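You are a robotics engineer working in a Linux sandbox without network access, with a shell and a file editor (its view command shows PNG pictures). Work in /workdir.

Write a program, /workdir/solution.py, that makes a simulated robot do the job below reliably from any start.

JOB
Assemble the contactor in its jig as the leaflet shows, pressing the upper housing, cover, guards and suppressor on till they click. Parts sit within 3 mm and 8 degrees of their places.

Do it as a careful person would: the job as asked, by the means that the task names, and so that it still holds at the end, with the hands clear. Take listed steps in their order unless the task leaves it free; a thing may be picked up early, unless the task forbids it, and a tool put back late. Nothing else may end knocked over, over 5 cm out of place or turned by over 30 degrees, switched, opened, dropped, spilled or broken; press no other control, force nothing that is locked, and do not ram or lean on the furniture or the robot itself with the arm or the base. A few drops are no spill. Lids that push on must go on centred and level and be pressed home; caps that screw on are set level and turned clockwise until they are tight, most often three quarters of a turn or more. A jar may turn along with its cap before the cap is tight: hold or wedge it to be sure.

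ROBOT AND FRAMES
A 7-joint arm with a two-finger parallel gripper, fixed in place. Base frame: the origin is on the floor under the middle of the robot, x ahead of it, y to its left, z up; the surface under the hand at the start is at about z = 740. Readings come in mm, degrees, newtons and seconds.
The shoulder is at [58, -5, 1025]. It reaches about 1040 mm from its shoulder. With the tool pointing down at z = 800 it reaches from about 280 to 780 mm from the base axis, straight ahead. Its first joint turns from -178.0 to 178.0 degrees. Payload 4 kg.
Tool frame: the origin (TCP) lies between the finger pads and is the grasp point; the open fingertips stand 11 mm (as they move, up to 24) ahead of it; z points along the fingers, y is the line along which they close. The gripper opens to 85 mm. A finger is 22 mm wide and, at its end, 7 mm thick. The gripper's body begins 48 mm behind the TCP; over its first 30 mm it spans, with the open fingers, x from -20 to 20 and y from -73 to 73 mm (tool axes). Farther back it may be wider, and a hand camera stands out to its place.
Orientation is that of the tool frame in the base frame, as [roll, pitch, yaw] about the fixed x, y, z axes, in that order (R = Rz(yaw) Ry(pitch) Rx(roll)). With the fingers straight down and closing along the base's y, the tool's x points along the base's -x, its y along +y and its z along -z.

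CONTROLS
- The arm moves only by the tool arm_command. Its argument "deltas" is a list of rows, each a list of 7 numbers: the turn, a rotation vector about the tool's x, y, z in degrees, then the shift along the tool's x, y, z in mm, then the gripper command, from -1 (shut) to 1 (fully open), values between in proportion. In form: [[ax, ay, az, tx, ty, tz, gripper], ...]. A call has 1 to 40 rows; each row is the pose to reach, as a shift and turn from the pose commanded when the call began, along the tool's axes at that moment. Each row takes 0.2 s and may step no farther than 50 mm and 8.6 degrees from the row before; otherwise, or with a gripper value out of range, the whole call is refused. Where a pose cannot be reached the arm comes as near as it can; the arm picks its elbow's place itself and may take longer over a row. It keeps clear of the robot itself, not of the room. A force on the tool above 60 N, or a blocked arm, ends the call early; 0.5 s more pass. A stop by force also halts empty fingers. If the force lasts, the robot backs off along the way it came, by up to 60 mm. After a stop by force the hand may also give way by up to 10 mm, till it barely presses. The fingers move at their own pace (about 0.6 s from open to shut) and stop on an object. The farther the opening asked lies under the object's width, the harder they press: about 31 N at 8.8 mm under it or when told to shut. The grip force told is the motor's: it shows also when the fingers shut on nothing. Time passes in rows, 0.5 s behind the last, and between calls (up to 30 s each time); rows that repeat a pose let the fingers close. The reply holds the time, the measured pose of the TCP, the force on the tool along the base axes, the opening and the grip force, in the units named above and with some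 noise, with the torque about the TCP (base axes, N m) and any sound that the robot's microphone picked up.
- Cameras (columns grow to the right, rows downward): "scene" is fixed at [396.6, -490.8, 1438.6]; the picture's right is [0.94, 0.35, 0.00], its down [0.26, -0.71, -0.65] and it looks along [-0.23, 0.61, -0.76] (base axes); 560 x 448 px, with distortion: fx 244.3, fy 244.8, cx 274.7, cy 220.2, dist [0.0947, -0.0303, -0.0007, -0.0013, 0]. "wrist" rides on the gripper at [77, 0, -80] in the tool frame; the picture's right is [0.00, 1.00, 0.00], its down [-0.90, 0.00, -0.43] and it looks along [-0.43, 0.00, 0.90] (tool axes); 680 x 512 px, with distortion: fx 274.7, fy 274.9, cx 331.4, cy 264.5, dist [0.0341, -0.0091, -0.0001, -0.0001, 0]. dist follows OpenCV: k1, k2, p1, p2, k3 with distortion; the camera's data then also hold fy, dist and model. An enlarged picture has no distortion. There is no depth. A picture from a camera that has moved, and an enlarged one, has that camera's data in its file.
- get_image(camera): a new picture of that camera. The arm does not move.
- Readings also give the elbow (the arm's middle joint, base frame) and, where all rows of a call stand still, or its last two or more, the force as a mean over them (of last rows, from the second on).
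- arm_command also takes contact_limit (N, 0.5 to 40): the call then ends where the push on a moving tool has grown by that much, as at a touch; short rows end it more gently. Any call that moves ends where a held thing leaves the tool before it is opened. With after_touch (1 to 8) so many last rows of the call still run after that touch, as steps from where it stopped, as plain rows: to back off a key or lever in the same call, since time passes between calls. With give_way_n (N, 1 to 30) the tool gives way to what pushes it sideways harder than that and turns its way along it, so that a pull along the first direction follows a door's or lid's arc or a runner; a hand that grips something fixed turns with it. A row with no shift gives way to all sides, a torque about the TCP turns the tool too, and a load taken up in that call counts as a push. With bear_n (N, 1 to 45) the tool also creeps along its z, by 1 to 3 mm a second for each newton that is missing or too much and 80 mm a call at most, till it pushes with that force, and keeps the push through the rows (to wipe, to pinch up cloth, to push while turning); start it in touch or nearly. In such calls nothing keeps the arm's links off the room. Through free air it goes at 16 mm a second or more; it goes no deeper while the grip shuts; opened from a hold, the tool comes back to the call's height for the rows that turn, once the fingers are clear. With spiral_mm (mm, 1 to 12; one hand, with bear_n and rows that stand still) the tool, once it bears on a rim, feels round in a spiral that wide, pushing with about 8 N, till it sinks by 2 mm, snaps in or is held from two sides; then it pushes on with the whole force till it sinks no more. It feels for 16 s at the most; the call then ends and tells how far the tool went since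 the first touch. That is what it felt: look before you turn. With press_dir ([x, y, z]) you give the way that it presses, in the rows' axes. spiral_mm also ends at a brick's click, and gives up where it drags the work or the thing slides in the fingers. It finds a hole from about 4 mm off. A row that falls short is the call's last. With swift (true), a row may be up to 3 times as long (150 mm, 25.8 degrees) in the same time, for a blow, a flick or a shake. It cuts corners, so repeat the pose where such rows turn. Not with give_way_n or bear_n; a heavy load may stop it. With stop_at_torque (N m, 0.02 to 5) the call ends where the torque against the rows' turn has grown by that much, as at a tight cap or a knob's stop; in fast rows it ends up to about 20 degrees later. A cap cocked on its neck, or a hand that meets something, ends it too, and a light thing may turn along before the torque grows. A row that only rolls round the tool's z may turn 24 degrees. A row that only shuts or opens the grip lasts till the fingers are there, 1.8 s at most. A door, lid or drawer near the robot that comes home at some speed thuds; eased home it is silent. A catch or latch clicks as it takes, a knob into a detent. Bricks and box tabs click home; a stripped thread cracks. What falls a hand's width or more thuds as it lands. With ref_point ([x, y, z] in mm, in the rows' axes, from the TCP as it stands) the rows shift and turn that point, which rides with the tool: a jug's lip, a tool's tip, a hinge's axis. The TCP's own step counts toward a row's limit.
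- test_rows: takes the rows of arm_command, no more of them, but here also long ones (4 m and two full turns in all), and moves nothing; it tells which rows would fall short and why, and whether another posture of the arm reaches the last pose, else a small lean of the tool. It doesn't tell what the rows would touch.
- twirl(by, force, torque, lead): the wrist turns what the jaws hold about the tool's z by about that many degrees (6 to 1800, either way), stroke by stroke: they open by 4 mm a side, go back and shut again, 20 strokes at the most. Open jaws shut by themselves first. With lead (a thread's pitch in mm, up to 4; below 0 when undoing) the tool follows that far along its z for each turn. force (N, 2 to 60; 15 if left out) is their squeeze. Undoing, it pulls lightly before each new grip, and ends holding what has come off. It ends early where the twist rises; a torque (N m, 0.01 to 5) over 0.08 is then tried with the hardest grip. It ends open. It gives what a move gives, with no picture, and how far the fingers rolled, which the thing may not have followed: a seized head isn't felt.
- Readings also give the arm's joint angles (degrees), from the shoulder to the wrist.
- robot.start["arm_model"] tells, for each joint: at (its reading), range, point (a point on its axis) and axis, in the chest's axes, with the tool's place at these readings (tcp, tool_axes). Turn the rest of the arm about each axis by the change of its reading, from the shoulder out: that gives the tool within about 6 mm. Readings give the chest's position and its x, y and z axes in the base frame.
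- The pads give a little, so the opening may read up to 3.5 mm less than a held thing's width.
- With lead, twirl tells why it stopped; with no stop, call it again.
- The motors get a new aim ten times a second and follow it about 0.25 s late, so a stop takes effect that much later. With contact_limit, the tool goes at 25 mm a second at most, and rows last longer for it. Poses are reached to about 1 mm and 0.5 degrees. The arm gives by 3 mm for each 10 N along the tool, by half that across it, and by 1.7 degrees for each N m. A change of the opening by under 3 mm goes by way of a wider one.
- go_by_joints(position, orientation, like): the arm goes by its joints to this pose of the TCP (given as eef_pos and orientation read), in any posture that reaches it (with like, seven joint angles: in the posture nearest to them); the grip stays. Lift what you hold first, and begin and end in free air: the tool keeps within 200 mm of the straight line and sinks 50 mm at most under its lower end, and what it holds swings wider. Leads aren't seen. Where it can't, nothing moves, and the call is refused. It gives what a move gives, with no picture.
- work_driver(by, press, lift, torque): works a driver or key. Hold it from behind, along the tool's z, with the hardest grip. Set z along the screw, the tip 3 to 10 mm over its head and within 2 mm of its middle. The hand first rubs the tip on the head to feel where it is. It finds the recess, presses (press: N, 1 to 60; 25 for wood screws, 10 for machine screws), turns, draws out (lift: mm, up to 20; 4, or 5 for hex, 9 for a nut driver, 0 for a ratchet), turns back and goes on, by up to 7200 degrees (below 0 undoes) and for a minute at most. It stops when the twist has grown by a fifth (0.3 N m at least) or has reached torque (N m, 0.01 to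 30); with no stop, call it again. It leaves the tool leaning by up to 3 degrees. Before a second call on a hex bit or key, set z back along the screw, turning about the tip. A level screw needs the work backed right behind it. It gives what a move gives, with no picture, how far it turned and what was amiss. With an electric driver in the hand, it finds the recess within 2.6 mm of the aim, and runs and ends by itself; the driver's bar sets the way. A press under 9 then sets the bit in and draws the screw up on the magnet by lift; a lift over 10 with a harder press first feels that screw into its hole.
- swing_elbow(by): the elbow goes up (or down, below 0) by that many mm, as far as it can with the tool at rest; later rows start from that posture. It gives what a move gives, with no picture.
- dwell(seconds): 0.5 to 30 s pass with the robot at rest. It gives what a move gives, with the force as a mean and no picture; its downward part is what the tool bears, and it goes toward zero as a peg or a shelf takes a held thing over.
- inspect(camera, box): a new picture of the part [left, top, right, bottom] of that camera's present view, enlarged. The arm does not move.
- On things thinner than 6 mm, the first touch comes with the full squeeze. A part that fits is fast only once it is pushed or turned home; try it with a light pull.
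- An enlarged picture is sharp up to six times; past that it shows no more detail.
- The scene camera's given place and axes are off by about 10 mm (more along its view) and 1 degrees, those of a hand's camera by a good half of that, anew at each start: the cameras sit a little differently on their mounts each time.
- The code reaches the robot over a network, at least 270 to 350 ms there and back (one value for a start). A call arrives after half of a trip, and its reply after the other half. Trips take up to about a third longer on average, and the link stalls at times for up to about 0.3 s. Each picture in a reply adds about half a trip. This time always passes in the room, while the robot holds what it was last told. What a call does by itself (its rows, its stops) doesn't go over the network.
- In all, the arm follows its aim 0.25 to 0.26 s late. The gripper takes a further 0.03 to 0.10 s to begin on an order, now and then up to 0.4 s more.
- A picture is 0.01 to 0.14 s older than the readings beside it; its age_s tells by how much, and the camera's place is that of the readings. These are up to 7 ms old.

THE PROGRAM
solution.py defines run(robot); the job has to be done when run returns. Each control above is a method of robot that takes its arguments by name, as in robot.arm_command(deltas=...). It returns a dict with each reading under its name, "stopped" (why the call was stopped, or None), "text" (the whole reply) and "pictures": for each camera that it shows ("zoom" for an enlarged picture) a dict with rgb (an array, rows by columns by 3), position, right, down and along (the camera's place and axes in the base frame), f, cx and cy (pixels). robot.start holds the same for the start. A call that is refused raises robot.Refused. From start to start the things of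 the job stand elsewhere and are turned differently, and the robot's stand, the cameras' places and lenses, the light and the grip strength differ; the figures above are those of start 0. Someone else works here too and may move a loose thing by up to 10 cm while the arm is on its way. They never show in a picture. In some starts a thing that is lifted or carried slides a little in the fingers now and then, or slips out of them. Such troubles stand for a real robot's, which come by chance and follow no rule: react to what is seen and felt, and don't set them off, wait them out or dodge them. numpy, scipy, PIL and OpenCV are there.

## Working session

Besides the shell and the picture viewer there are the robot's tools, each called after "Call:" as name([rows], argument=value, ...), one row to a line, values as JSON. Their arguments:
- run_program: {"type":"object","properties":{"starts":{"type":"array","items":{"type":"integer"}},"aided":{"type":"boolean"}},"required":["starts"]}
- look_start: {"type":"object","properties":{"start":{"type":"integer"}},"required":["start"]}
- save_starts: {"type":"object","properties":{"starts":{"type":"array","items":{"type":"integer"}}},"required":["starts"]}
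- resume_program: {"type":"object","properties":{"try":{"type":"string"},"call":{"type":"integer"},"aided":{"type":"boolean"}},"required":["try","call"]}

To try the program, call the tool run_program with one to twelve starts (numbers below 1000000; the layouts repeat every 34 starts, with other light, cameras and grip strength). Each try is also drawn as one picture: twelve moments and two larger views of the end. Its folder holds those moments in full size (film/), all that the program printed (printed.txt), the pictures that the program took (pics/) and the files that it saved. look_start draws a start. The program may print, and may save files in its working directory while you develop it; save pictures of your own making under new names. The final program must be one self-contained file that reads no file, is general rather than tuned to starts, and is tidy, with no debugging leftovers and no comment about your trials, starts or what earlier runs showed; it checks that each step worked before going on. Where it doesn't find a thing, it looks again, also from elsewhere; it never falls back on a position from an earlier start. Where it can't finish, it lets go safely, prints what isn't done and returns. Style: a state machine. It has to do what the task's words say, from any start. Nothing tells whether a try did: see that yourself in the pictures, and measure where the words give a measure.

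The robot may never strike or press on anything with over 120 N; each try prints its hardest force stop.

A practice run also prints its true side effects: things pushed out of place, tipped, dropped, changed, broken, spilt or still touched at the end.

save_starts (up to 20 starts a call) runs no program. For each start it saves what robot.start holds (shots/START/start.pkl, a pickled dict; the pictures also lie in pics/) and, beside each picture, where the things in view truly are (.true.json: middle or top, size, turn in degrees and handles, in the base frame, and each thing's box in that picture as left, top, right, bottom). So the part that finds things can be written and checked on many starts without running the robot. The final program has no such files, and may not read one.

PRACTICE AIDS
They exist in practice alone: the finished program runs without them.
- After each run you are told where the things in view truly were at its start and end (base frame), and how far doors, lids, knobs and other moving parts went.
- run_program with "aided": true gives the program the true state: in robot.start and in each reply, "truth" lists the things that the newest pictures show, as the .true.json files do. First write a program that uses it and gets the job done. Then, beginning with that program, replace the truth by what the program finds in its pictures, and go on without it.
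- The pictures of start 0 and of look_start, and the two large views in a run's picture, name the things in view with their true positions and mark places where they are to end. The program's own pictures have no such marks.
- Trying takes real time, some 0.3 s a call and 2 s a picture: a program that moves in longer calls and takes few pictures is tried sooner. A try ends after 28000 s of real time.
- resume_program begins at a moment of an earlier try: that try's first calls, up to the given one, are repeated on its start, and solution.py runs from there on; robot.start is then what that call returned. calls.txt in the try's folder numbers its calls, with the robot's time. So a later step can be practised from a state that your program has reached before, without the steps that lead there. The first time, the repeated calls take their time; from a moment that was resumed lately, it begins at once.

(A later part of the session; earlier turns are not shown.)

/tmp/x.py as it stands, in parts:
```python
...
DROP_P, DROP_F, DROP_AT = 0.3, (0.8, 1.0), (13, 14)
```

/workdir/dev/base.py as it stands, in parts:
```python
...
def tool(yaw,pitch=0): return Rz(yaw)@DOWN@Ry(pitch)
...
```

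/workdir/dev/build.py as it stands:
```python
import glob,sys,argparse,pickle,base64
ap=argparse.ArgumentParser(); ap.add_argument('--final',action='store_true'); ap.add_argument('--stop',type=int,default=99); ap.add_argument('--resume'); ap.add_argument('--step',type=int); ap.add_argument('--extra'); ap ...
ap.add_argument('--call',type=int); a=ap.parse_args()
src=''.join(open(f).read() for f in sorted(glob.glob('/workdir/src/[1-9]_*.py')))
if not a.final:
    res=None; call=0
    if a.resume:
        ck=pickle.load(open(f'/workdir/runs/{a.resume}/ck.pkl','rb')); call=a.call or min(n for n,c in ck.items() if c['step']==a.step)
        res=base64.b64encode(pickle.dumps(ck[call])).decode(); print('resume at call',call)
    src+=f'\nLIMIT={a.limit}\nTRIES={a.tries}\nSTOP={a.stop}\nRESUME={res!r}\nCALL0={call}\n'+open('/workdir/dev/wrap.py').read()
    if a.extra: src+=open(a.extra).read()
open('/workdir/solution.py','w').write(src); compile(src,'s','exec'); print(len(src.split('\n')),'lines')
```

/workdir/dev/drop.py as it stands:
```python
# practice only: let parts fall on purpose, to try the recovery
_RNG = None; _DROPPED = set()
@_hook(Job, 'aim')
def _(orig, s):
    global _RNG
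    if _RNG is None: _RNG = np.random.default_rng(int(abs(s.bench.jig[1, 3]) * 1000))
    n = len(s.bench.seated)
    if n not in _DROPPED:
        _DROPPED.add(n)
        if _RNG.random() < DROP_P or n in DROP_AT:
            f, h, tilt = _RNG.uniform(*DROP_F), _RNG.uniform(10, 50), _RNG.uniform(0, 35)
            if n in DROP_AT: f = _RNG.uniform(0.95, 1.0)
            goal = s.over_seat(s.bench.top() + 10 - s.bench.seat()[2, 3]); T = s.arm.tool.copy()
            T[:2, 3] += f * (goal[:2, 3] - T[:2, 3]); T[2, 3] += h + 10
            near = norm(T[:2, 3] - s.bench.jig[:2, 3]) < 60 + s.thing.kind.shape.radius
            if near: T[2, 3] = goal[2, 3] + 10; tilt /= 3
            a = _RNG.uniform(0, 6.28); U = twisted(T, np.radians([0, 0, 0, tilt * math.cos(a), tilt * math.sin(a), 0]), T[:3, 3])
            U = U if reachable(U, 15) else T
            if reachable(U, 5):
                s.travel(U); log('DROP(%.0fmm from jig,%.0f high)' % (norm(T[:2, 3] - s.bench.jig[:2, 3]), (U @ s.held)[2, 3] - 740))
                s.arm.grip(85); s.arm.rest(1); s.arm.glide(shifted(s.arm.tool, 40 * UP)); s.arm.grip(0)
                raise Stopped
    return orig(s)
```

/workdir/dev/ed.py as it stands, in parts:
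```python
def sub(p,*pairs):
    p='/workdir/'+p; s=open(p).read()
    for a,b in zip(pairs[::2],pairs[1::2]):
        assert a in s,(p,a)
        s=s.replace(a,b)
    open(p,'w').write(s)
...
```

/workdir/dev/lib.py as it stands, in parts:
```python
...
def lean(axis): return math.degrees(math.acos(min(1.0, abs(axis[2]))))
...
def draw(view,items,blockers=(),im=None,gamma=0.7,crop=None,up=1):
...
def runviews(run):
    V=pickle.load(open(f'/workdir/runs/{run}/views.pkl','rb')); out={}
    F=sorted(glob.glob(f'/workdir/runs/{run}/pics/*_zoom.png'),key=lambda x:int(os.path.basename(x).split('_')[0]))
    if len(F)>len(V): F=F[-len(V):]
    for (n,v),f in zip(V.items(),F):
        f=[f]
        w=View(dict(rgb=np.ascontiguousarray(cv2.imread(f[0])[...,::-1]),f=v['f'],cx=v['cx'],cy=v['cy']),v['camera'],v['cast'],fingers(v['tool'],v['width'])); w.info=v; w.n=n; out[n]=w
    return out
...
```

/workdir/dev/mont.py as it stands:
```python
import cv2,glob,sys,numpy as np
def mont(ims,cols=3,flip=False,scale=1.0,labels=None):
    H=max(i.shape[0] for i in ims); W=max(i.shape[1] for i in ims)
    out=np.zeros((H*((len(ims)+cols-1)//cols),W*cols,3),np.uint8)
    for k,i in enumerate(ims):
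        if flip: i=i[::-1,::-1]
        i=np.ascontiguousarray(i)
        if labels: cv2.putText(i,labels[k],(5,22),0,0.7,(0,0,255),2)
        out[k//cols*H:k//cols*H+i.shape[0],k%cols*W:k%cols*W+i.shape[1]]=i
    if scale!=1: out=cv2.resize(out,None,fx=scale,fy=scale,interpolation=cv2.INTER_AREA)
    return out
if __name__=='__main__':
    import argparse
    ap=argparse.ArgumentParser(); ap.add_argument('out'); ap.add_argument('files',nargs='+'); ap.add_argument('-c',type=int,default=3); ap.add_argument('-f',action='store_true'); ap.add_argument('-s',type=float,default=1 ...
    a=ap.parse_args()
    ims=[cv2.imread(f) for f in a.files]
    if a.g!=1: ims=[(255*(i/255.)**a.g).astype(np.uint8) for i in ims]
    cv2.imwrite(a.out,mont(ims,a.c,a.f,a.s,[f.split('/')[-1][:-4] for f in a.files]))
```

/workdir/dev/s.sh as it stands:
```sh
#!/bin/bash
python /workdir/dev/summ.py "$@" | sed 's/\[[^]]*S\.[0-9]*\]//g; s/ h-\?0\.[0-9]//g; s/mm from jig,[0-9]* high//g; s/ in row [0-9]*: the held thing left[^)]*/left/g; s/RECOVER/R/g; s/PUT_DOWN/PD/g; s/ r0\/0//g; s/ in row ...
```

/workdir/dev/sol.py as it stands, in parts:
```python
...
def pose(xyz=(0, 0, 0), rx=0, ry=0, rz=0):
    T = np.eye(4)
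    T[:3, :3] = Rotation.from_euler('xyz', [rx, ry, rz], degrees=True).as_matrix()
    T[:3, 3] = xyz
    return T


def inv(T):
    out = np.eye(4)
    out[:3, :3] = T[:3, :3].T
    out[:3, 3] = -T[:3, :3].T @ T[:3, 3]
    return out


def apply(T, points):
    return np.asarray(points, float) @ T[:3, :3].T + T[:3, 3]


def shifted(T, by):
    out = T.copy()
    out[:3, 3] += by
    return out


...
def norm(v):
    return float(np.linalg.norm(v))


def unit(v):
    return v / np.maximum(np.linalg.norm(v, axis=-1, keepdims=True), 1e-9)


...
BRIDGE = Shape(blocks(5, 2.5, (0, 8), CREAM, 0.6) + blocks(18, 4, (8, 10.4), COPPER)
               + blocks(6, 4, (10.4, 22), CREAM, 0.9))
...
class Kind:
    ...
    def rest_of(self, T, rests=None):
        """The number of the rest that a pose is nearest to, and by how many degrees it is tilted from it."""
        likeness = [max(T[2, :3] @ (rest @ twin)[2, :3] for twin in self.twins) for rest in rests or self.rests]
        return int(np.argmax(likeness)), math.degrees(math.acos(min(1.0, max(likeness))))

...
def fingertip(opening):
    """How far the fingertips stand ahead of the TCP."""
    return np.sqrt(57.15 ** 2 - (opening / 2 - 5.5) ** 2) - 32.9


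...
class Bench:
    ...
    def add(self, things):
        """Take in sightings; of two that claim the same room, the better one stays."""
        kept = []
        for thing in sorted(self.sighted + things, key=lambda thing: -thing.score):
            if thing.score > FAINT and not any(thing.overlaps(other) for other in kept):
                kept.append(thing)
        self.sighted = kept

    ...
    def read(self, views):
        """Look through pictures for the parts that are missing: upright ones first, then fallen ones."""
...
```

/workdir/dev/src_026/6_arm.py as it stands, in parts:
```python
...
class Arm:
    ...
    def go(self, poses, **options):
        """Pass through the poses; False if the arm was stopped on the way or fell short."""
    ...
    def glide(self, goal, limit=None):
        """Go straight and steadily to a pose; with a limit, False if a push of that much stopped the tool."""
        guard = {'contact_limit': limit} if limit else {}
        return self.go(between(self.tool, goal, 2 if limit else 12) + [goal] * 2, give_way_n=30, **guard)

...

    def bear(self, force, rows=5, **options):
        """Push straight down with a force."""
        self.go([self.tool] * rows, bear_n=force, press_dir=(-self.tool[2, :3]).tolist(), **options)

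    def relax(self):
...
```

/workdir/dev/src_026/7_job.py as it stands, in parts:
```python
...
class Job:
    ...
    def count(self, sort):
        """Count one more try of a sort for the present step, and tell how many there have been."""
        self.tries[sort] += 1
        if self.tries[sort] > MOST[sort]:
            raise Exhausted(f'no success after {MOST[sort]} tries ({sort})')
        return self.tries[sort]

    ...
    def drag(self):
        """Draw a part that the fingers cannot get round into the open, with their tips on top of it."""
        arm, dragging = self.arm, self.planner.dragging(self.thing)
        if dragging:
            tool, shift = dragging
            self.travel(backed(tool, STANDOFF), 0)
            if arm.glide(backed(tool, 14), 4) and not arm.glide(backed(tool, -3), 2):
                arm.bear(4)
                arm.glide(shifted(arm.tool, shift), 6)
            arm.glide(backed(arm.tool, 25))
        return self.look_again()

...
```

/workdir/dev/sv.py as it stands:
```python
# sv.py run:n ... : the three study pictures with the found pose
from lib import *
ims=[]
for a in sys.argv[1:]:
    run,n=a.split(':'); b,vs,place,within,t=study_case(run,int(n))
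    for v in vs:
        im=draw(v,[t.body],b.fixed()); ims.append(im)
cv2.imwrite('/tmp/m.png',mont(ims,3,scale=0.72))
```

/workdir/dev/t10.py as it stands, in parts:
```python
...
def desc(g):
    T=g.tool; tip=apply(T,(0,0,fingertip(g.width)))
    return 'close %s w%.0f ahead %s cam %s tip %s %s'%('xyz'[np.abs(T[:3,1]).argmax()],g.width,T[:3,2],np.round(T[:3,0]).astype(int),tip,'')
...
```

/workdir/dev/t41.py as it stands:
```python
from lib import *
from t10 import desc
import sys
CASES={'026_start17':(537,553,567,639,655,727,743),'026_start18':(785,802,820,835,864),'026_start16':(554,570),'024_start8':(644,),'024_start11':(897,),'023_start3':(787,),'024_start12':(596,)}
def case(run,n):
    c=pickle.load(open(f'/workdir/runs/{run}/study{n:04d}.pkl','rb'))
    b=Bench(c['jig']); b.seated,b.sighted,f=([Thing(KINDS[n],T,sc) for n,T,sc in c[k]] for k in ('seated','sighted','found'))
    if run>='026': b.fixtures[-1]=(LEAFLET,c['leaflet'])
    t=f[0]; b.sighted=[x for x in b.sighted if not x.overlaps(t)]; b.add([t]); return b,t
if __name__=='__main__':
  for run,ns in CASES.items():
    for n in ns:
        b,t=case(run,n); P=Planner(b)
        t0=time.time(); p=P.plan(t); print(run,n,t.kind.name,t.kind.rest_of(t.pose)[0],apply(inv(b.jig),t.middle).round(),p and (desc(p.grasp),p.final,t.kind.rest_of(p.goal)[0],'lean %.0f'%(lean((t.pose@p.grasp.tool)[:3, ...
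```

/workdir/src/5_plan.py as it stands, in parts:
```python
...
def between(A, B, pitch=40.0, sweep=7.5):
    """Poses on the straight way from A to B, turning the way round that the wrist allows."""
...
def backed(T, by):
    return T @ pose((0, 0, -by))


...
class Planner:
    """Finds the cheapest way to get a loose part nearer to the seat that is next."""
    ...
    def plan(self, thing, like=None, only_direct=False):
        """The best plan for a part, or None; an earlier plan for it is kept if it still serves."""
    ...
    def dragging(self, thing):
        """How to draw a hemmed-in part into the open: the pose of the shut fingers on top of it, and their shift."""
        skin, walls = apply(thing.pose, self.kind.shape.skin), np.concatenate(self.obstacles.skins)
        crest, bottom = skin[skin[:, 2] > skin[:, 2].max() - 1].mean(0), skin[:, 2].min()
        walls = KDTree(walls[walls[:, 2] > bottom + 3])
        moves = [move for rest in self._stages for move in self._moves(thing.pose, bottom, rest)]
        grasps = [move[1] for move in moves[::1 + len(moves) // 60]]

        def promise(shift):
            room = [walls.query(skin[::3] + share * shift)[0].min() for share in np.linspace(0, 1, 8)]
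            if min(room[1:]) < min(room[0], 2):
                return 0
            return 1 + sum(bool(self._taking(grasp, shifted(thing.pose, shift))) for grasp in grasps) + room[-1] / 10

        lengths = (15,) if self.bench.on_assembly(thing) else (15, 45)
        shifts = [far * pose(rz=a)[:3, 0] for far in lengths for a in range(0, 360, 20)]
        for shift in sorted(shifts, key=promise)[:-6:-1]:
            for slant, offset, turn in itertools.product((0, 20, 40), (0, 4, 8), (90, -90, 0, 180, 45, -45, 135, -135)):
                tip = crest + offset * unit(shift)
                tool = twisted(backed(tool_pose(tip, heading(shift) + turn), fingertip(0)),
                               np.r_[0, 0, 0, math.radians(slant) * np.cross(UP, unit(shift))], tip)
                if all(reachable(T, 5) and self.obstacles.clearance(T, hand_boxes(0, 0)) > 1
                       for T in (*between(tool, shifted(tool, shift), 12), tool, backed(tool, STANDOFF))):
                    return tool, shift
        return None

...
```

```bash
cd /workdir; export OMP_NUM_THREADS=1 OPENBLAS_NUM_THREADS=1; cd dev; python - <<'EOF'
from ed import *
sub('src/5_plan.py',
"""        crest, bottom = skin[skin[:, 2] > skin[:, 2].max() - 1].mean(0), skin[:, 2].min()
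""","""        centre, bottom = apply(thing.pose, self.kind.centre), skin[:, 2].min()
""",
"""                tip = crest + offset * unit(shift)
""","""                tip = centre + offset * unit(shift)
                tip[2] = skin[np.linalg.norm((skin - tip)[:, :2], axis=1) < 9, 2].max()
""")
sub('src/7_job.py',
"""            if arm.glide(backed(tool, 14), 4) and not arm.glide(backed(tool, -3), 2):
                arm.bear(4)
                arm.glide(shifted(arm.tool, shift), 6)
""","""            if arm.glide(backed(tool, 14), 4) and not arm.glide(backed(tool, -8), 2):
                arm.bear(4, 8, shift, give_way_n=6)
""")
sub('src/6_arm.py',
'''    def bear(self, force, rows=5, **options):
        """Push straight down with a force."""
        self.go([self.tool] * rows, bear_n=force, press_dir=(-self.tool[2, :3]).tolist(), **options)
''','''    def bear(self, force, rows=5, shift=(0, 0, 0), **options):
        """Push straight down with a force, and keep pushing along a level shift."""
        way = between(self.tool, shifted(self.tool, shift), 2) if any(shift) else []
        self.go([self.tool] * rows + way, bear_n=force, press_dir=(-self.tool[2, :3]).tolist(), **options)
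''')
EOF
cat > t42.py <<'EOF'
from t41 import *
for run,n in (('026_start17',537),('026_start17',553),('026_start17',567),('026_start17',639),('026_start16',554),('026_start16',570),('023_start3',787)):
    b,t=case(run,n); P=Planner(b); print(run,n,apply(inv(b.jig),t.middle).round())
    for k in range(3):
        t0=time.time(); p=P.plan(t); print('  ',p and (desc(p.grasp),p.final,t.kind.rest_of(p.goal)[0],'lean %.0f'%(lean((t.pose@p.grasp.tool)[:3,2])),'cost %.1f'%p.cost),'%.1fs'%(time.time()-t0))
        if p: break
        t0=time.time(); d=P.dragging(t); print('   drag',d and (apply(inv(b.jig),apply(d[0],(0,0,fingertip(0)))),d[0][:3,2],b.jig[:3,:3].T@d[1]),'%.1fs'%(time.time()-t0))
        if not d: break
        t.pose=shifted(t.pose,d[1])
EOF
python t42.py
```

```text
026_start17 537 [11. -4. 86.]
   None 9.2s
   drag (array([10.3 , -1.01, 91.86]), array([ 0., -0., -1.]), array([-5.1 , 14.11,  0.  ])) 1.0s
   ('close x w12 ahead [ 0.   -0.71 -0.71] cam [ 0  1 -1] tip [ 0.    4.48 11.33] ', False, 0, 'lean 31', 'cost 8.4') 6.3s
026_start17 553 [11.  3. 85.]
   None 4.3s
   drag (array([11.5 ,  1.85, 92.36]), array([ 0., -0., -1.]), array([ 5.16, 14.08,  0.  ])) 0.5s
   ('close z w2 ahead [0. 1. 0.] cam [-1  0  0] tip [18.75  2.04  9.  ] ', False, 2, 'lean 18', 'cost 5.9') 1.1s
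026_start17 567 [11.  3. 85.]
   None 3.9s
   drag (array([11.39,  1.86, 91.07]), array([ 0., -0., -1.]), array([ 5.16, 14.08,  0.  ])) 0.5s
   ('close z w2 ahead [0. 1. 0.] cam [-1  0  0] tip [18.75  2.04  9.  ] ', False, 2, 'lean 13', 'cost 5.8') 1.1s
026_start17 639 [12.  2. 86.]
   None 4.0s
   drag (array([12.42,  0.64, 91.67]), array([ 0., -0., -1.]), array([-5.1 , 14.11,  0.  ])) 1.9s
   ('close x w12 ahead [ 0.    0.57 -0.82] cam [ 0 -1 -1] tip [ 0.   -6.36 10.34] ', False, 0, 'lean 45', 'cost 8.7') 5.5s
026_start16 554 [15.  6. 86.]
   None 3.3s
   drag (array([16.36,  6.16, 93.27]), array([-0., -0., -1.]), array([ 5.13, 14.09,  0.  ])) 0.5s
   ('close z w2 ahead [-0.09 -1.    0.  ] cam [1 0 0] tip [20.05 -0.28  9.  ] ', False, 2, 'lean 15', 'cost 10.0') 4.0s
026_start16 570 [15.  5. 86.]
   None 3.6s
   drag (array([16.39,  5.64, 93.27]), array([ 0., -0., -1.]), array([ 5.13, 14.09,  0.  ])) 0.5s
   None 3.8s
   drag (array([21.52, 19.74, 93.27]), array([ 0., -0., -1.]), array([ 5.13, 14.09,  0.  ])) 0.6s
   ('close z w2 ahead [0. 1. 0.] cam [-1  0  0] tip [-18.75   2.04   9.  ] ', False, 2, 'lean 21', 'cost 5.7') 1.9s
023_start3 787 [ 43. 173.   4.]
   None 2.4s
   drag (array([ 43.83, 174.27,   8.11]), array([ 0.32,  0.12, -0.94]), array([ 15.44, -42.27,   0.  ])) 4.0s
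   ('close x w12 ahead [ 0.  1. -0.] cam [ 0  0 -1] tip [ 0.    2.   22.16] ', False, 2, 'lean 0', 'cost 5.4') 1.2s
```

```bash
cd /workdir; export OMP_NUM_THREADS=1 OPENBLAS_NUM_THREADS=1; sed -i 's/arm.bear(4, 8, shift, give_way_n=6)/arm.bear(4, 3, shift, give_way_n=6)/' src/7_job.py
python - <<'EOF'
s=open('/workdir/dev/drop.py').read()
s=s.replace("_DROPPED = set()","_DROPPED = collections.Counter()").replace("if n not in _DROPPED:\n        _DROPPED.add(n)","if _DROPPED[n] < max(1, DROP_AT.count(n)):\n        _DROPPED[n] += 1")
open('/workdir/dev/drop.py','w').write(s)
EOF
(cat dev/drop.py; echo "DROP_P, DROP_F, DROP_AT = 0.0, (0.8, 1.0), (11, 13, 13, 14, 14, 16, 18)") > /tmp/x.py; python dev/build.py --tries 12 --limit 9000 --extra /tmp/x.py
```

```text
2072 lines
```

Call:
run_program(starts=[35,38,40,44,45,47], aided=true)

```text
start 35: the program ran to its end; ended at 2430 s after 849 calls; force stops 0; side effects: none; picture: runs/027_start35/film.png
truly, at the start (base frame, mm): lower housing middle [665.0, 61.0, 763.0], turned -90.0 degrees; magnet core middle [583.0, 10.0, 755.0], turned 179.0 degrees; copper coil middle [558.0, -254.0, 751.0], turned 56.0 degrees; return spring middle [647.0, 154.0, 747.0], turned 175.0 degrees; contact carrier middle [652.0, -63.0, 757.0], turned 9.0 degrees; brass terminal middle [537.0, -352.0, 748.0], turned -171.0 degrees; brass terminal middle [711.0, -392.0, 748.0], turned -88.0 degrees; brass terminal middle [536.0, -146.0, 748.0], turned 53.0 degrees; brass terminal middle [601.0, -489.0, 748.0], turned 1.0 degrees; brass terminal middle [485.0, -292.0, 748.0], turned -42.0 degrees; brass terminal middle [570.0, -29.0, 748.0], turned -170.0 degrees; contact bridge middle [478.0, -362.0,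 751.0], turned 170.0 degrees; contact bridge middle [636.0, -370.0, 751.0], turned 110.0 degrees; contact bridge middle [606.0, -318.0, 751.0], turned -140.0 degrees; upper housing middle [458.0, -58.0, 758.0], turned 88.0 degrees; arc cover middle [728.0, -291.0, 755.0], turned -177.0 degrees
truly, at the end (base frame, mm): lower housing middle [645.0, -177.0, 773.0], turned 90.0 degrees; contact carrier middle [645.0, -177.0, 805.0], turned 90.0 degrees; brass terminal middle [631.0, -205.0, 819.0], turned -92.0 degrees; brass terminal middle [660.0, -205.0, 819.0], turned -90.0 degrees; brass terminal middle [645.0, -150.0, 819.0], turned 90.0 degrees; brass terminal middle [645.0, -205.0, 819.0], turned -91.0 degrees; brass terminal middle [630.0, -150.0, 819.0], turned 90.0 degrees; brass terminal middle [660.0, -150.0, 819.0], turned 90.0 degrees; contact bridge middle [660.0, -177.0, 825.0], turned 90.0 degrees; contact bridge middle [648.0, -194.0, 826.0], turned -13.0 degrees; contact bridge middle [568.0, -203.0, 744.0], turned 140.0 degrees; upper housing middle [645.0, -177.0, 804.0], turned 90.0 degrees; arc cover middle [728.0, -291.0, 755.0], turned -177.0 degrees; finger guard middle [758.0, -107.0, 749.0], turned -10.0 degrees; finger guard middle [664.0, -515.0, 749.0], turned -164.0 degrees; surge suppressor middle [733.0, -40.0, 750.0], turned 53.0 degrees
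Stopped: no success after 14 tries (plan). Not put in: 2 x bridge, 1 x cover, 2 x guard, 1 x suppressor
dev: 13 seated, 849 calls, 3814s

start 38: the program ran to its end; ended at 2453 s after 937 calls; force stops 0; side effects: none; picture: runs/027_start38/film.png
truly, at the start (base frame, mm): lower housing middle [497.0, 304.0, 763.0], turned -52.0 degrees; magnet core middle [401.0, -20.0, 755.0], turned -14.0 degrees; copper coil middle [647.0, 86.0, 751.0], turned 119.0 degrees; return spring middle [531.0, 79.0, 747.0], turned 16.0 degrees; contact carrier middle [647.0, 167.0, 757.0], turned -3.0 degrees; brass terminal middle [573.0, -384.0, 748.0], turned 13.0 degrees; brass terminal middle [775.0, -352.0, 748.0], turned 4.0 degrees; brass terminal middle [710.0, 85.0, 748.0], turned -53.0 degrees; brass terminal middle [724.0, -203.0, 748.0], turned -127.0 degrees; brass terminal middle [674.0, -121.0, 748.0], turned 109.0 degrees; brass terminal middle [530.0, -100.0, 748.0], turned -94.0 degrees; contact bridge middle [367.0, -347.0, 751.0], turned -168.0 degrees; contact bridge middle [633.0, -213.0, 751.0], turned 31.0 degrees; contact bridge middle [468.0, -67.0, 751.0], turned -16.0 degrees; upper housing middle [429.0, 141.0, 758.0], turned 128.0 degrees; arc cover middle [728.0, -272.0, 755.0], turned -40.0 degrees
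truly, at the end (base frame, mm): lower housing middle [595.0, -27.0, 773.0], turned -90.0 degrees; brass terminal middle [611.0, 1.0, 819.0], turned 90.0 degrees; brass terminal middle [611.0, -53.0, 818.0], turned -90.0 degrees; brass terminal middle [580.0, 0.0, 819.0], turned 90.0 degrees; brass terminal middle [596.0, -54.0, 819.0], turned -89.0 degrees; brass terminal middle [596.0, 0.0, 819.0], turned 90.0 degrees; brass terminal middle [581.0, -54.0, 819.0], turned -90.0 degrees; upper housing middle [595.0, -27.0, 804.0], turned 90.0 degrees; arc cover middle [595.0, -27.0, 831.0], turned -90.0 degrees; finger guard middle [595.0, 8.0, 826.0], turned -90.0 degrees; finger guard middle [595.0, -62.0, 826.0], turned -90.0 degrees; surge suppressor middle [595.0, -27.0, 851.0], turned -89.0 degrees; leaflet middle [882.0, -27.0, 873.0], turned -90.0 degrees
The contactor is assembled.
dev: 19 seated, 937 calls, 3682s

start 40: the program ran to its end; ended at 2805 s after 1009 calls; force stops 0; side effects: none; picture: runs/027_start40/film.png
truly, at the start (base frame, mm): lower housing middle [587.0, 449.0, 763.0], turned -108.0 degrees; magnet core middle [410.0, 110.0, 755.0], turned -2.0 degrees; copper coil middle [547.0, 310.0, 751.0], turned 18.0 degrees; return spring middle [425.0, 352.0, 747.0], turned 176.0 degrees; contact carrier middle [467.0, 191.0, 757.0], turned 13.0 degrees; brass terminal middle [448.0, -128.0, 748.0], turned 161.0 degrees; brass terminal middle [385.0, -243.0, 748.0], turned 2.0 degrees; brass terminal middle [391.0, -211.0, 748.0], turned 171.0 degrees; brass terminal middle [680.0, -184.0, 748.0], turned 14.0 degrees; brass terminal middle [528.0, -1.0, 748.0], turned 46.0 degrees; brass terminal middle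 [521.0, -276.0, 748.0], turned -175.0 degrees; contact bridge middle [716.0, -27.0, 751.0], turned 105.0 degrees; contact bridge middle [733.0, -83.0, 751.0], turned -12.0 degrees; contact bridge middle [670.0, -22.0, 751.0], turned 92.0 degrees; upper housing middle [702.0, 229.0, 758.0], turned -45.0 degrees; arc cover middle [582.0, -91.0, 755.0], turned 119.0 degrees
truly, at the end (base frame, mm): lower housing middle [596.0, 73.0, 773.0], turned -90.0 degrees; brass terminal middle [581.0, 47.0, 819.0], turned -91.0 degrees; brass terminal middle [596.0, 101.0, 819.0], turned 90.0 degrees; brass terminal middle [611.0, 47.0, 819.0], turned -90.0 degrees; brass terminal middle [611.0, 100.0, 819.0], turned 90.0 degrees; brass terminal middle [581.0, 101.0, 819.0], turned 90.0 degrees; brass terminal middle [596.0, 46.0, 819.0], turned -90.0 degrees; upper housing middle [596.0, 73.0, 804.0], turned 90.0 degrees; arc cover middle [596.0, 73.0, 831.0], turned 90.0 degrees; finger guard middle [595.0, 38.0, 826.0], turned -90.0 degrees; finger guard middle [596.0, 109.0, 826.0], turned 90.0 degrees; surge suppressor middle [596.0, 73.0, 851.0], turned -90.0 degrees; leaflet middle [881.0, 85.0, 873.0], turned -90.0 degrees
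The contactor is assembled.
dev: 19 seated, 1009 calls, 3965s

start 44: the program ran to its end; ended at 2379 s after 926 calls; force stops 0; side effects: none; picture: runs/027_start44/film.png
truly, at the start (base frame, mm): lower housing middle [659.0, 251.0, 763.0], turned 171.0 degrees; magnet core middle [342.0, 250.0, 755.0], turned -162.0 degrees; copper coil middle [582.0, 154.0, 751.0], turned 102.0 degrees; return spring middle [780.0, 321.0, 747.0], turned -45.0 degrees; contact carrier middle [755.0, 188.0, 757.0], turned -25.0 degrees; brass terminal middle [498.0, 26.0, 748.0], turned -100.0 degrees; brass terminal middle [738.0, -39.0, 748.0], turned 38.0 degrees; brass terminal middle [603.0, -133.0, 748.0], turned -117.0 degrees; brass terminal middle [416.0, 72.0, 748.0], turned -54.0 degrees; brass terminal middle [446.0, -34.0, 748.0], turned -64.0 degrees; brass terminal middle [727.0, -153.0, 748.0], turned -68.0 degrees; contact bridge middle [641.0, -40.0, 751.0], turned 13.0 degrees; contact bridge middle [501.0, -29.0, 751.0], turned 25.0 degrees; contact bridge middle [799.0, -222.0, 751.0], turned -25.0 degrees; upper housing middle [508.0, 361.0, 758.0], turned -22.0 degrees; arc cover middle [870.0, -235.0, 755.0], turned 129.0 degrees
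truly, at the end (base frame, mm): lower housing middle [645.0, 73.0, 773.0], turned 90.0 degrees; brass terminal middle [645.0, 46.0, 819.0], turned -90.0 degrees; brass terminal middle [660.0, 100.0, 819.0], turned 90.0 degrees; brass terminal middle [631.0, 46.0, 819.0], turned -90.0 degrees; brass terminal middle [660.0, 46.0, 819.0], turned -90.0 degrees; brass terminal middle [630.0, 100.0, 819.0], turned 90.0 degrees; brass terminal middle [645.0, 100.0, 819.0], turned 91.0 degrees; upper housing middle [645.0, 73.0, 804.0], turned 90.0 degrees; arc cover middle [645.0, 73.0, 831.0], turned 90.0 degrees; finger guard middle [645.0, 108.0, 826.0], turned -90.0 degrees; finger guard middle [645.0, 38.0, 826.0], turned -90.0 degrees; surge suppressor middle [645.0, 73.0, 851.0], turned 90.0 degrees; leaflet middle [932.0, 73.0, 873.0], turned -90.0 degrees
The contactor is assembled.
dev: 19 seated, 926 calls, 3549s

start 45: the program ran to its end; ended at 2421 s after 900 calls; force stops 0; side effects: none; picture: runs/027_start45/film.png
truly, at the start (base frame, mm): lower housing middle [448.0, 334.0, 763.0], turned 169.0 degrees; magnet core middle [545.0, 298.0, 755.0], turned 58.0 degrees; copper coil middle [792.0, 218.0, 751.0], turned 127.0 degrees; return spring middle [611.0, 35.0, 747.0], turned 28.0 degrees; contact carrier middle [719.0, 283.0, 757.0], turned -24.0 degrees; brass terminal middle [794.0, -179.0, 748.0], turned 161.0 degrees; brass terminal middle [479.0, 70.0, 748.0], turned 25.0 degrees; brass terminal middle [650.0, 354.0, 748.0], turned -30.0 degrees; brass terminal middle [672.0, 82.0, 748.0], turned -16.0 degrees; brass terminal middle [399.0, 65.0, 748.0], turned -6.0 degrees; brass terminal middle [597.0,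 -177.0, 748.0], turned 88.0 degrees; contact bridge middle [524.0, 144.0, 751.0], turned -107.0 degrees; contact bridge middle [756.0, -11.0, 751.0], turned -79.0 degrees; contact bridge middle [788.0, -76.0, 751.0], turned -9.0 degrees; upper housing middle [602.0, 422.0, 758.0], turned 10.0 degrees; arc cover middle [528.0, 217.0, 755.0], turned -65.0 degrees
truly, at the end (base frame, mm): lower housing middle [645.0, 173.0, 773.0], turned 90.0 degrees; brass terminal middle [661.0, 146.0, 819.0], turned -90.0 degrees; brass terminal middle [661.0, 200.0, 819.0], turned 90.0 degrees; brass terminal middle [630.0, 146.0, 819.0], turned -90.0 degrees; brass terminal middle [645.0, 146.0, 819.0], turned -90.0 degrees; brass terminal middle [630.0, 200.0, 819.0], turned 91.0 degrees; brass terminal middle [645.0, 200.0, 819.0], turned 89.0 degrees; upper housing middle [645.0, 173.0, 804.0], turned 90.0 degrees; arc cover middle [645.0, 173.0, 831.0], turned -90.0 degrees; finger guard middle [645.0, 208.0, 826.0], turned 90.0 degrees; finger guard middle [645.0, 138.0, 826.0], turned 90.0 degrees; surge suppressor middle [645.0, 173.0, 851.0], turned -90.0 degrees; leaflet middle [932.0, 173.0, 873.0], turned -90.0 degrees
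The contactor is assembled.
dev: 19 seated, 900 calls, 3594s

start 47: the program ran to its end; ended at 2369 s after 867 calls; force stops 0; side effects: none; picture: runs/027_start47/film.png
truly, at the start (base frame, mm): lower housing middle [584.0, 258.0, 763.0], turned 71.0 degrees; magnet core middle [363.0, 166.0, 755.0], turned 127.0 degrees; copper coil middle [429.0, 153.0, 751.0], turned 159.0 degrees; return spring middle [374.0, 349.0, 747.0], turned -139.0 degrees; contact carrier middle [560.0, 360.0, 757.0], turned -151.0 degrees; brass terminal middle [661.0, 45.0, 748.0], turned 176.0 degrees; brass terminal middle [488.0, 179.0, 748.0], turned -157.0 degrees; brass terminal middle [423.0, 227.0, 748.0], turned -31.0 degrees; brass terminal middle [670.0, -140.0, 748.0], turned 70.0 degrees; brass terminal middle [403.0, -107.0, 748.0], turned -51.0 degrees; brass terminal middle [409.0, 37.0, 748.0], turned -88.0 degrees; contact bridge middle [709.0, -112.0, 751.0], turned 120.0 degrees; contact bridge middle [479.0, -228.0, 751.0], turned -13.0 degrees; contact bridge middle [729.0, 39.0, 751.0], turned 61.0 degrees; upper housing middle [717.0, 202.0, 758.0], turned 1.0 degrees; arc cover middle [478.0, -6.0, 755.0], turned 21.0 degrees
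truly, at the end (base frame, mm): lower housing middle [595.0, 123.0, 773.0], turned 90.0 degrees; contact carrier middle [596.0, 122.0, 805.0], turned 90.0 degrees; brass terminal middle [595.0, 149.0, 819.0], turned 90.0 degrees; brass terminal middle [581.0, 96.0, 819.0], turned -90.0 degrees; brass terminal middle [611.0, 96.0, 819.0], turned -90.0 degrees; brass terminal middle [580.0, 150.0, 819.0], turned 90.0 degrees; brass terminal middle [611.0, 150.0, 819.0], turned 90.0 degrees; brass terminal middle [595.0, 96.0, 819.0], turned -90.0 degrees; contact bridge middle [375.0, 358.0, 744.0], turned -179.0 degrees; contact bridge middle [581.0, 123.0, 825.0], turned 90.0 degrees; contact bridge middle [596.0, 123.0, 825.0], turned -89.0 degrees; upper housing middle [595.0, 123.0, 804.0], turned 90.0 degrees; arc cover middle [478.0, -6.0, 755.0], turned 21.0 degrees; finger guard middle [818.0, -181.0, 749.0], turned -174.0 degrees; finger guard middle [677.0, -32.0, 749.0], turned 82.0 degrees; surge suppressor middle [564.0, 23.0, 750.0], turned -145.0 degrees
dev: 14 seated, 867 calls, 3602s
```

```bash
cd /workdir; export OMP_NUM_THREADS=1 OPENBLAS_NUM_THREADS=1; dev/s.sh 027 | cut -c1-900; tail -30 runs/027_start47/log.txt | cut -c1-220
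```

```text
## 027_start35 lowe SURVEY low.63 STOP(left) R SEEK low.50 r3/0 low.51 r3/0 SURVEY SEEK low.50 r3/0 low.52 r3/0 low.41 r3/0 SURVEY SEEK low.64 r0/17 SLID[-0.1, 0.2, 1.5]/-0; core h1.1; coil SLID[-0.3, 0.2, 3.1]/0; spri spr.75; carr SLID[0.2, 0.2, 3.5]/0; uppe SLID[0.1, 0.2, 2.1]/-2 b10 snap; term; term; term h2.5; term; term; term ter.00 SEEK ter.71 PD ter.70 DROP(38) R SEEK ter.00 ter.70 r0/27 h2.7; brid || left: .73 .69 DROP(3) R SEEK DROP(4) R SEEK bri.00 bri.76 r2/18 DRAG b4 bri.72 r2/21 DRAG b4 bri.71 r2/21 DRAG b4 bri.72 r2/21 DRAG b4 bri.72 r2/20 DRAG b4 bri.73 r2/20 DRAG b4 bri.72 r2/19 DRAG b4 bri.73 r2/19 DRAG b4 bri.71 r2/19 DRAG b4 bri.73 r2/21 DRAG b4 bri.72 r2/21 DRAG b4 bri.73 r2/18 DRAG b4 bri.73 r2/18 DRAG b4 bri.75 r2/18 DRAG b4 bri.72 r2/21 GIVE_UP
## 027_start38 lowe SURVEY; core; coil; spri spr.78; carr; uppe b10 snap; term; term; term h3.0; term; term; term ter.72 PD ter.73 DROP(39) R SEEK h1.2; brid; brid DROP(3) thud R SEEK DROP(5) R SEEK bri.00 bri.74 r2/9 PD bri.69 r2/0 PD bri.74; brid bri.68 r2/0 PD bri.70 DROP(17) R SEEK bri.00 bri.80 r1/30 PD bri.71 DROP(16) R SEEK bri.00 bri.00 SURVEY bri.71 r2/0 PD bri.66 r2/0 R bri.69 r2/0 PD SLID[0.2, 0.0, 1.0]/6 bri.72; cove b10 snap; guar DROP(37) R SEEK snap; guar gua.64 r3/0 PD gua.70 r1/0 PD gua.73 snap; supp DROP(8) R SEEK sup.00 sup.74 r0/2 snap || left:  FINISH
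## 027_start40 lowe SURVEY low.68; core SEEK h1.3; coil; spri spr.78; carr; uppe b10 snap; term; term; term h3.3; term b10; term; term DROP(46) R SEEK ter.69 r4/0 PD ter.71 r4/0 PD ter.64 r2/0 PD ter.69 h2.9; brid b10; brid DROP(7) R SEEK bri.00 bri.78 r2/3 PD bri.70 r2/0 PD SLID[0.5, -0.1, 1.3]/6 bri.71 DROP(13) R SEEK bri.00 bri.65 r4/11 PD SLID[2.1, -0.2, 2.8]/-7 bri.73 r1/0; brid DROP(21) R SEEK bri.70 r2/0 PD bri.70 r2/0 PD bri.72 DROP(17) thud R SEEK bri.70 r2/2 PD bri.69 r2/0 PD SLID[0.1, -0.2, 1.2]/6 R; cove b10 snap; guar DROP(48) R SEEK gua.66 r3/0 PD gua.67 r1/0 PD R b10 snap; guar b10 snap; supp DROP(10) R SEEK sup.00 sup.74 r3/1 PD sup.71 snap || left:  FINISH
## 027_start44 lowe SURVEY low.64 low.36 SEEK low.65; core; coil; spri spr.73 h1.2; carr h1.4; uppe b10 snap; term; term; term h3.0; term b10; term; term h2.7; brid; brid DROP(7) R SEEK bri.00 bri.74 r2/2 PD bri.73 DROP(14) R SEEK bri.00 bri.73 r2/0 PD bri.71; brid bri.75 PD bri.73 DROP(22) thud R SEEK bri.69 r2/0 PD bri.71 r2/0 PD bri.71 DROP(27) R SEEK bri.70 r2/0 PD bri.71; cove cov.77 PD cov.73 b10 snap; guar DROP(39) R SEEK gua.65 r3/0 PD gua.68 r1/0 PD gua.70 snap; guar snap; supp DROP(4) R SEEK sup.00 sup.78 r2/7 snap || left:  FINISH
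## 027_start45 lowe SURVEY low.63; core h1.2; coil coi.72 PD coi.71 h1.2; spri spr.75; carr; uppe snap; term b10; term; term h4.4; term; term; term ter.71 PD ter.72 DROP(40) R SEEK ter.00 ter.73 r0/1 h1.9; brid; brid DROP(6) R SEEK bri.00 bri.77 r1/13 DROP(13) R SEEK bri.00 bri.74 r2/15 PD bri.72 r2/0 PD bri.76 SLID[-0.2, 0.0, 2.4]/-2; brid bri.73 PD bri.71 DROP(17) R SEEK bri.69 r2/0 PD bri.75 STOP(left) R SEEK bri.71 r2/0 PD bri.72; cove b10 snap; guar DROP(30) R SEEK gua.65 r3/0 PD gua.70 r1/0 PD gua.73 snap; guar snap pop; supp DROP(3) R SEEK sup.00 sup.74 r0/1 snap || left:  FINISH
## 027_start47 lowe SURVEY; core; coil; spri spr.78; carr; uppe snap; term; term; term h2.0; term b10; term; term DROP(39) thud R SEEK ter.00 ter.00 SURVEY ter.65 r2/0 PD ter.72 h2.7; brid; brid DROP(5) R SEEK bri.69 r2/0 PD bri.69 r2/0 PD bri.70 DROP(4) R SEEK bri.00 bri.81 r2/1 PD STOP(left) R SEEK || left: bri.66 r2/0 PD bri.69 r2/0 PD SLID[0.5, -0.1, 1.5]/7 bri.70 r2/0 PD SLID[0.5, -0.1, 0.8]/7 bri.71 r2/0 PD SLID[0.1, -0.0, 0.9]/7 bri.70 r2/0 PD SLID[0.2, -0.0, 0.9]/7 bri.71 r2/0 PD SLID[0.1, -0.1, 1.4]/8 bri.71 r2/0 PD SLID[0.1, 0.1, 1.0]/7 bri.70 r2/0 PD SLID[0.3, 0.1, 1.2]/7 bri.71 r2/0 PD SLID[0.4, -0.1, 1.4]/7 bri.70 r2/0 PD SLID[0.1, 0.0, 0.8]/7 bri.71 r2/0 PD SLID[0.0, -0.1, 1.1]/7 bri.71 r2/0 PD SLID[0.0, -0.1, 1.0]/7 bri.70 r2/0
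   843 t2302 arm2  [-220.92 -210.52  110.96] r[-180.     0.  -142.4] F [-1.0, 0.1, 0.1] w 85.2 g0 
   845 inspect [273, 195, 386, 280]
studied bridge 0.71 rest 2 tilt 0 [374.78 354.11 744.18] at [374.95 343.45 750.33] 19 truth-est [ 0.2 -0.1 -0.2] yaw -0.1 tilt 90 24s
== PICK step 14 bridge (3531s)
plan close x w12 ahead [ 0.    0.82 -0.57] cam [-0.  1.  1.] tip [ 0.   -4.49 12.25] open 26 final False gap 0.0 cost 10.1
   846 t2322 arm12  [-281.71 -220.87   79.16] r[-180.    34.9 -179.9] F [-0.9, 0.7, -0.8] w 26.3 g0 
   847 t2329 arm30 {'contact_limit': 4} [-250.02 -219.84   34.46] r[-180.    34.8 -179.8] F [-0.11, 0.15, 0.38] w 26.3 g0 
   848 t2331 arm6 {'contact_limit': 4} [-245.31 -220.74   28.36] r[-180.    34.8 -179.8] F [0.07, -0.09, -0.41] w 26.3 g0 
   849 t2332 arm1  [-245.42 -220.64   28.66] r[-180.    34.8 -179.8] F [-0.11, 0.19, 0.29] w 12.1 g22 
   850 t2334 arm4  [-245.32 -220.64   48.36] r[-180.    34.8 -179.8] F [0.56, -0.17, -0.11] w 12.1 g22 
== PUT_DOWN step 14 bridge (3550s)
   851 t2339 arm16  [-194.92 -219.39   45.66] r[-179.9  -54.8 -179.7] F [0.3, -0.6, 1.3] w 12.1 g22 
   853 inspect [294, 256, 408, 341]
held (True, True) slid [ 0.02 -0.11  1.02] [ 0.08  6.95 -0.02] grade 0.76 (was 0.62) truth-est [ 0.5 -0.7  0.3] yaw 0.6 tilt 1
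   854 t2344 arm7 {'contact_limit': 2} [-197.22 -220.59   36.96] r[-179.8  -48.2  180. ] F [0.06, -0.14, -0.2] w 12.1 g22 
   855 t2346 arm8 {'contact_limit': 2} [-196.82 -219.69   28.36] r[-179.8  -48.2  179.9] F [-0.3, -0.4, 1.0] w 12.1 g22 stopped in row 6: the force on the tool changed by as much as was asked; the commanded pose now lies
   856 t2348 arm1  [-197.12 -219.09   29.46] r[-179.8  -48.2  179.9] F [0.26, -0.12, 0.07] w 31.9 g0 
   857 t2350 arm5  [-171.02 -219.27   52.56] r[-179.8  -48.2  179.9] F [-0.22, 0.09, 0.28] w 31.9 g0 
== STUDY step 14 bridge (3565s)
   858 t2353 arm14  [-159.67 -262.86  125.16] r[-180.    -0.2  137.6] F [0.1, 0.7, -0.3] w 85.2 g0 
   860 inspect [267, 84, 398, 183]
   861 t2359 arm12  [-215.41 -229.31  109.76] r[179.7  -0.3  57.2] F [-0.1, 0.1, 0.4] w 85.2 g0 
   863 inspect [274, 195, 390, 282]
   864 t2366 arm21  [-220.02 -211.41  110.36] r[-179.9   -0.3 -156.8] F [-0.5, -0.2, -0.4] w 85.2 g0 
   865 t2367 arm2  [-221.53 -209.52  110.66] r[ 179.9    0.3 -142.5] F [0.1, 0.2, 0.0] w 85.2 g0 
   867 inspect [271, 194, 385, 280]
studied bridge 0.70 rest 2 tilt 0 [374.99 358.48 744.51] at [375.37 343.62 750.46] 19 truth-est [ 0.  -0.5 -0.5] yaw 0.2 tilt 90 22s
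== PICK step 14 bridge (3602s)
plan close x w12 ahead [ 0.    0.82 -0.57] cam [-0.  1.  1.] tip [ 0.   -4.49 12.25] open 26 final False gap 0.0 cost 10.1
dev stop
```

```bash
cd /workdir; export OMP_NUM_THREADS=1 OPENBLAS_NUM_THREADS=1; grep -n "== DRAG" -A8 runs/027_start35/log.txt | grep -v inspect | sed "s/  */ /g" | cut -c1-190 | head -50; ls runs/027_start35/study*.pkl | tail -16 | tr '\n' ' '; ls runs/027_start47/*held* | tail -3
```

```text
826:== DRAG step 13 bridge (2851s)
827-dragging ('[ 15.13 -0.42 115.78] r[180. 0. 160.1]', array([14.1 , -5.13, 0. ]))
828- 633 t1697 arm2 [ 14.52 0.64 159.69] r[179.8 0. 160. ] F [0.4, -0.8, -0.7] w 0.0 g15 
829- 634 t1701 arm17 {'contact_limit': 4} [ 14.82 -0.26 129.39] r[179.8 0. 160. ] F [0.09, 0.29, -0.02] w 0.0 g16 
830- 635 t1704 arm13 {'contact_limit': 2} [ 15.52 -0.56 113.89] r[-179.9 0.2 160.2] F [-0.4, -0.6, 1.0] w 0.0 g16 stopped in row 11: the force on the tool changed by as much as was asked; th
831- 636 t1707 arm11 {'bear_n': 4} [ 20.3 12.95 114.39] r[-179.8 0.1 160.2] F [-2.6, 0.0, 5.1] w 0.0 g11 
832- 637 t1709 arm5 [ 20.5 13.65 136.79] r[-179.9 0.2 160.2] F [-0.17, -0.26, 0.44] w 0.0 g16 
833-== STUDY step 13 bridge (2887s)
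834- 638 t1712 arm13 [-12.64 -78.61 201.59] r[-179.8 -0.4 71.8] F [0.2, 0.6, -0.6] w 85.2 g0 
--
842:== DRAG step 13 bridge (2921s)
843-dragging ('[ 16.79 3.49 117.41] r[180. 0. 160.1]', array([14.1 , -5.13, 0. ]))
844- 648 t1744 arm2 [ 16.92 3.74 163.19] r[179.9 -0.2 160.1] F [-0.2, 0.2, 0.4] w 0.1 g13 
845- 649 t1749 arm18 {'contact_limit': 4} [ 17.32 3.34 131.39] r[180. -0.2 160.1] F [0.32, 0.19, 0.0] w 0.1 g13 
846- 650 t1752 arm13 {'contact_limit': 2} [ 16.92 3.94 114.09] r[180. -0.1 160.1] F [0.3, -0.2, 1.6] w 0.1 g13 stopped in row 11: the force on the tool changed by as much as was asked; the c
847- 651 t1755 arm11 {'bear_n': 4} [ 21.89 18.05 114.09] r[180. -0.1 160.1] F [-1.7, 0.5, 3.5] w 0.1 g10 
848- 652 t1757 arm5 [ 21.59 18.75 137.09] r[180. -0.1 160.1] F [0.23, 0.0, 0.49] w 0.1 g12 
849-== STUDY step 13 bridge (2954s)
850- 653 t1760 arm13 [ -8.65 -75.9 202.49] r[-179.9 0. 71.9] F [-0.3, 0.5, -0.4] w 84.8 g0 
--
858:== DRAG step 13 bridge (2987s)
859-dragging ('[ 17.24 3.58 117.42] r[180. 0. 160.1]', array([14.1 , -5.13, 0. ]))
860- 663 t1791 arm2 [ 16.52 3.24 161.09] r[-179.9 0. 160. ] F [0.5, -0.6, 0.5] w 0.0 g16 
861- 664 t1795 arm17 {'contact_limit': 4} [ 17.12 3.44 131.29] r[-179.9 -0.1 160. ] F [-0.01, 0.18, 0.0] w 0.0 g16 
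862- 665 t1798 arm13 {'contact_limit': 2} [ 17.82 3.84 114.29] r[179.8 0.3 160.4] F [-0.3, -0.4, 0.4] w 0.0 g16 stopped in row 11: the force on the tool changed by as much as was asked; the 
863- 666 t1801 arm11 {'bear_n': 4} [ 22.69 17.85 113.99] r[179.8 0.3 160.5] F [-2.5, 1.3, 5.5] w 0.0 g16 
864- 667 t1803 arm5 [ 23.29 17.95 136.49] r[179.8 0.3 160.4] F [0.03, -0.11, 0.05] w 0.0 g16 
865-== STUDY step 13 bridge (3017s)
866- 668 t1806 arm13 [ -9.15 -75.6 201.89] r[179.7 -0.2 72. ] F [-0.4, 0.4, -0.2] w 84.6 g0 
--
874:== DRAG step 13 bridge (3053s)
875-dragging ('[ 17.49 3.67 117.41] r[180. 0. 0.1]', array([-15., 0., 0.]))
876- 678 t1844 arm21 [ 18.92 3.95 161.89] r[179.9 -0.1 7.1] F [-1.0, -0.4, 0.4] w 0.0 g17 
877- 679 t1845 arm1 [ 17.32 3.14 162.09] r[-179.9 0. 0.1] F [0.3, -0.2, -0.3] w 0.0 g17 
878- 680 t1849 arm18 {'contact_limit': 4} [ 17.22 3.54 131.99] r[-179.9 0. 0.2] F [-0.31, 0.23, -0.07] w 0.0 g17 
879- 681 t1852 arm14 {'contact_limit': 2} [ 17.52 3.54 113.99] r[-179.9 0. 0.2] F [-0.3, 0.0, 0.7] w 0.0 g17 stopped in row 12: the force on the tool changed by as much as was asked; the com
880- 682 t1856 arm11 {'bear_n': 4} [ 17.34 -10.06 110.89] r[-179.6 -0.1 0.3] F [1.2, -0.6, 3.3] w 0.0 g17 
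881- 683 t1857 arm5 [ 17.24 -11.36 134.39] r[-179.9 0. 0.2] F [-0.2, 0.2, 0.32] w 0.0 g17 
882-== STUDY step 13 bridge (3095s)
--
891:== DRAG step 13 bridge (3136s)
892-dragging ('[ 17.24 2.27 117.09] r[180. 0. 160.1]', array([14.1 , -5.13, 0. ]))
893- 694 t1895 arm2 [ 17.02 2.34 161.69] r[-179.9 0. 160. ] F [0.9, 0.5, 0.4] w 0.2 g17 
894- 695 t1900 arm18 {'contact_limit': 4} [ 17.32 1.84 130.89] r[-179.9 0. 160. ] F [0.08, 0.37, 0.22] w 0.2 g17 
895- 696 t1903 arm13 {'contact_limit': 2} [ 17.42 2.64 113.69] r[-179.9 0. 160. ] F [-0.1, 0.3, 0.5] w 0.2 g17 stopped in row 11: the force on the tool changed by as much as was asked; the c
896- 697 t1906 arm11 {'bear_n': 4} [ 22.39 16.35 113.89] r[-179.9 0. 160.1] F [-2.2, 0.8, 5.4] w 0.2 g12 
897- 698 t1908 arm5 [ 22.39 17.35 136.39] r[-179.9 0. 160. ] F [-0.17, 0.02, 0.25] w 0.2 g17 
898-== STUDY step 13 bridge (3158s)
899- 699 t1911 arm13 [ -9.14 -77.3 203.89] r[179.9 -0.1 72. ] F [0.0, -0.2, -0.7] w 85.2 g0 
--
runs/027_start35/study0615.pkl runs/027_start35/study0625.pkl runs/027_start35/study0640.pkl runs/027_start35/study0655.pkl runs/027_start35/study0670.pkl runs/027_start35/study0686.pkl runs/027_start35/study0701.pkl runs/027_start35/study0717.pkl runs/027_start35/study0733.pkl runs/027_start35/study0748.pkl runs/027_start35/study0763.pkl runs/027_start35/study0778.pkl runs/027_start35/study0794.pkl runs/027_start35/study0810.pkl runs/027_start35/study0826.pkl runs/027_start35/study0841.pkl runs/027_start47/o0809_held.jpg
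runs/027_start47/o0831_held.jpg
runs/027_start47/o0853_held.jpg
```

```bash
cd /workdir/dev; export OMP_NUM_THREADS=1 OPENBLAS_NUM_THREADS=1; python sv.py 027_start35:625 027_start35:670; python - <<'EOF'
import cv2
a=cv2.imread('/workdir/runs/027_start47/o0853_held.jpg'); import glob,os
print(a.shape)
from lib import *
V=runviews('027_start47'); v=V[853]; sh=BRIDGE; T=v.info['tool']@v.info['held']
cv2.imwrite('/tmp/n.png',np.hstack([v.rgb[...,::-1],draw(v,[(sh,T)]),a]))
EOF
```

```text
(513, 680, 3)
```

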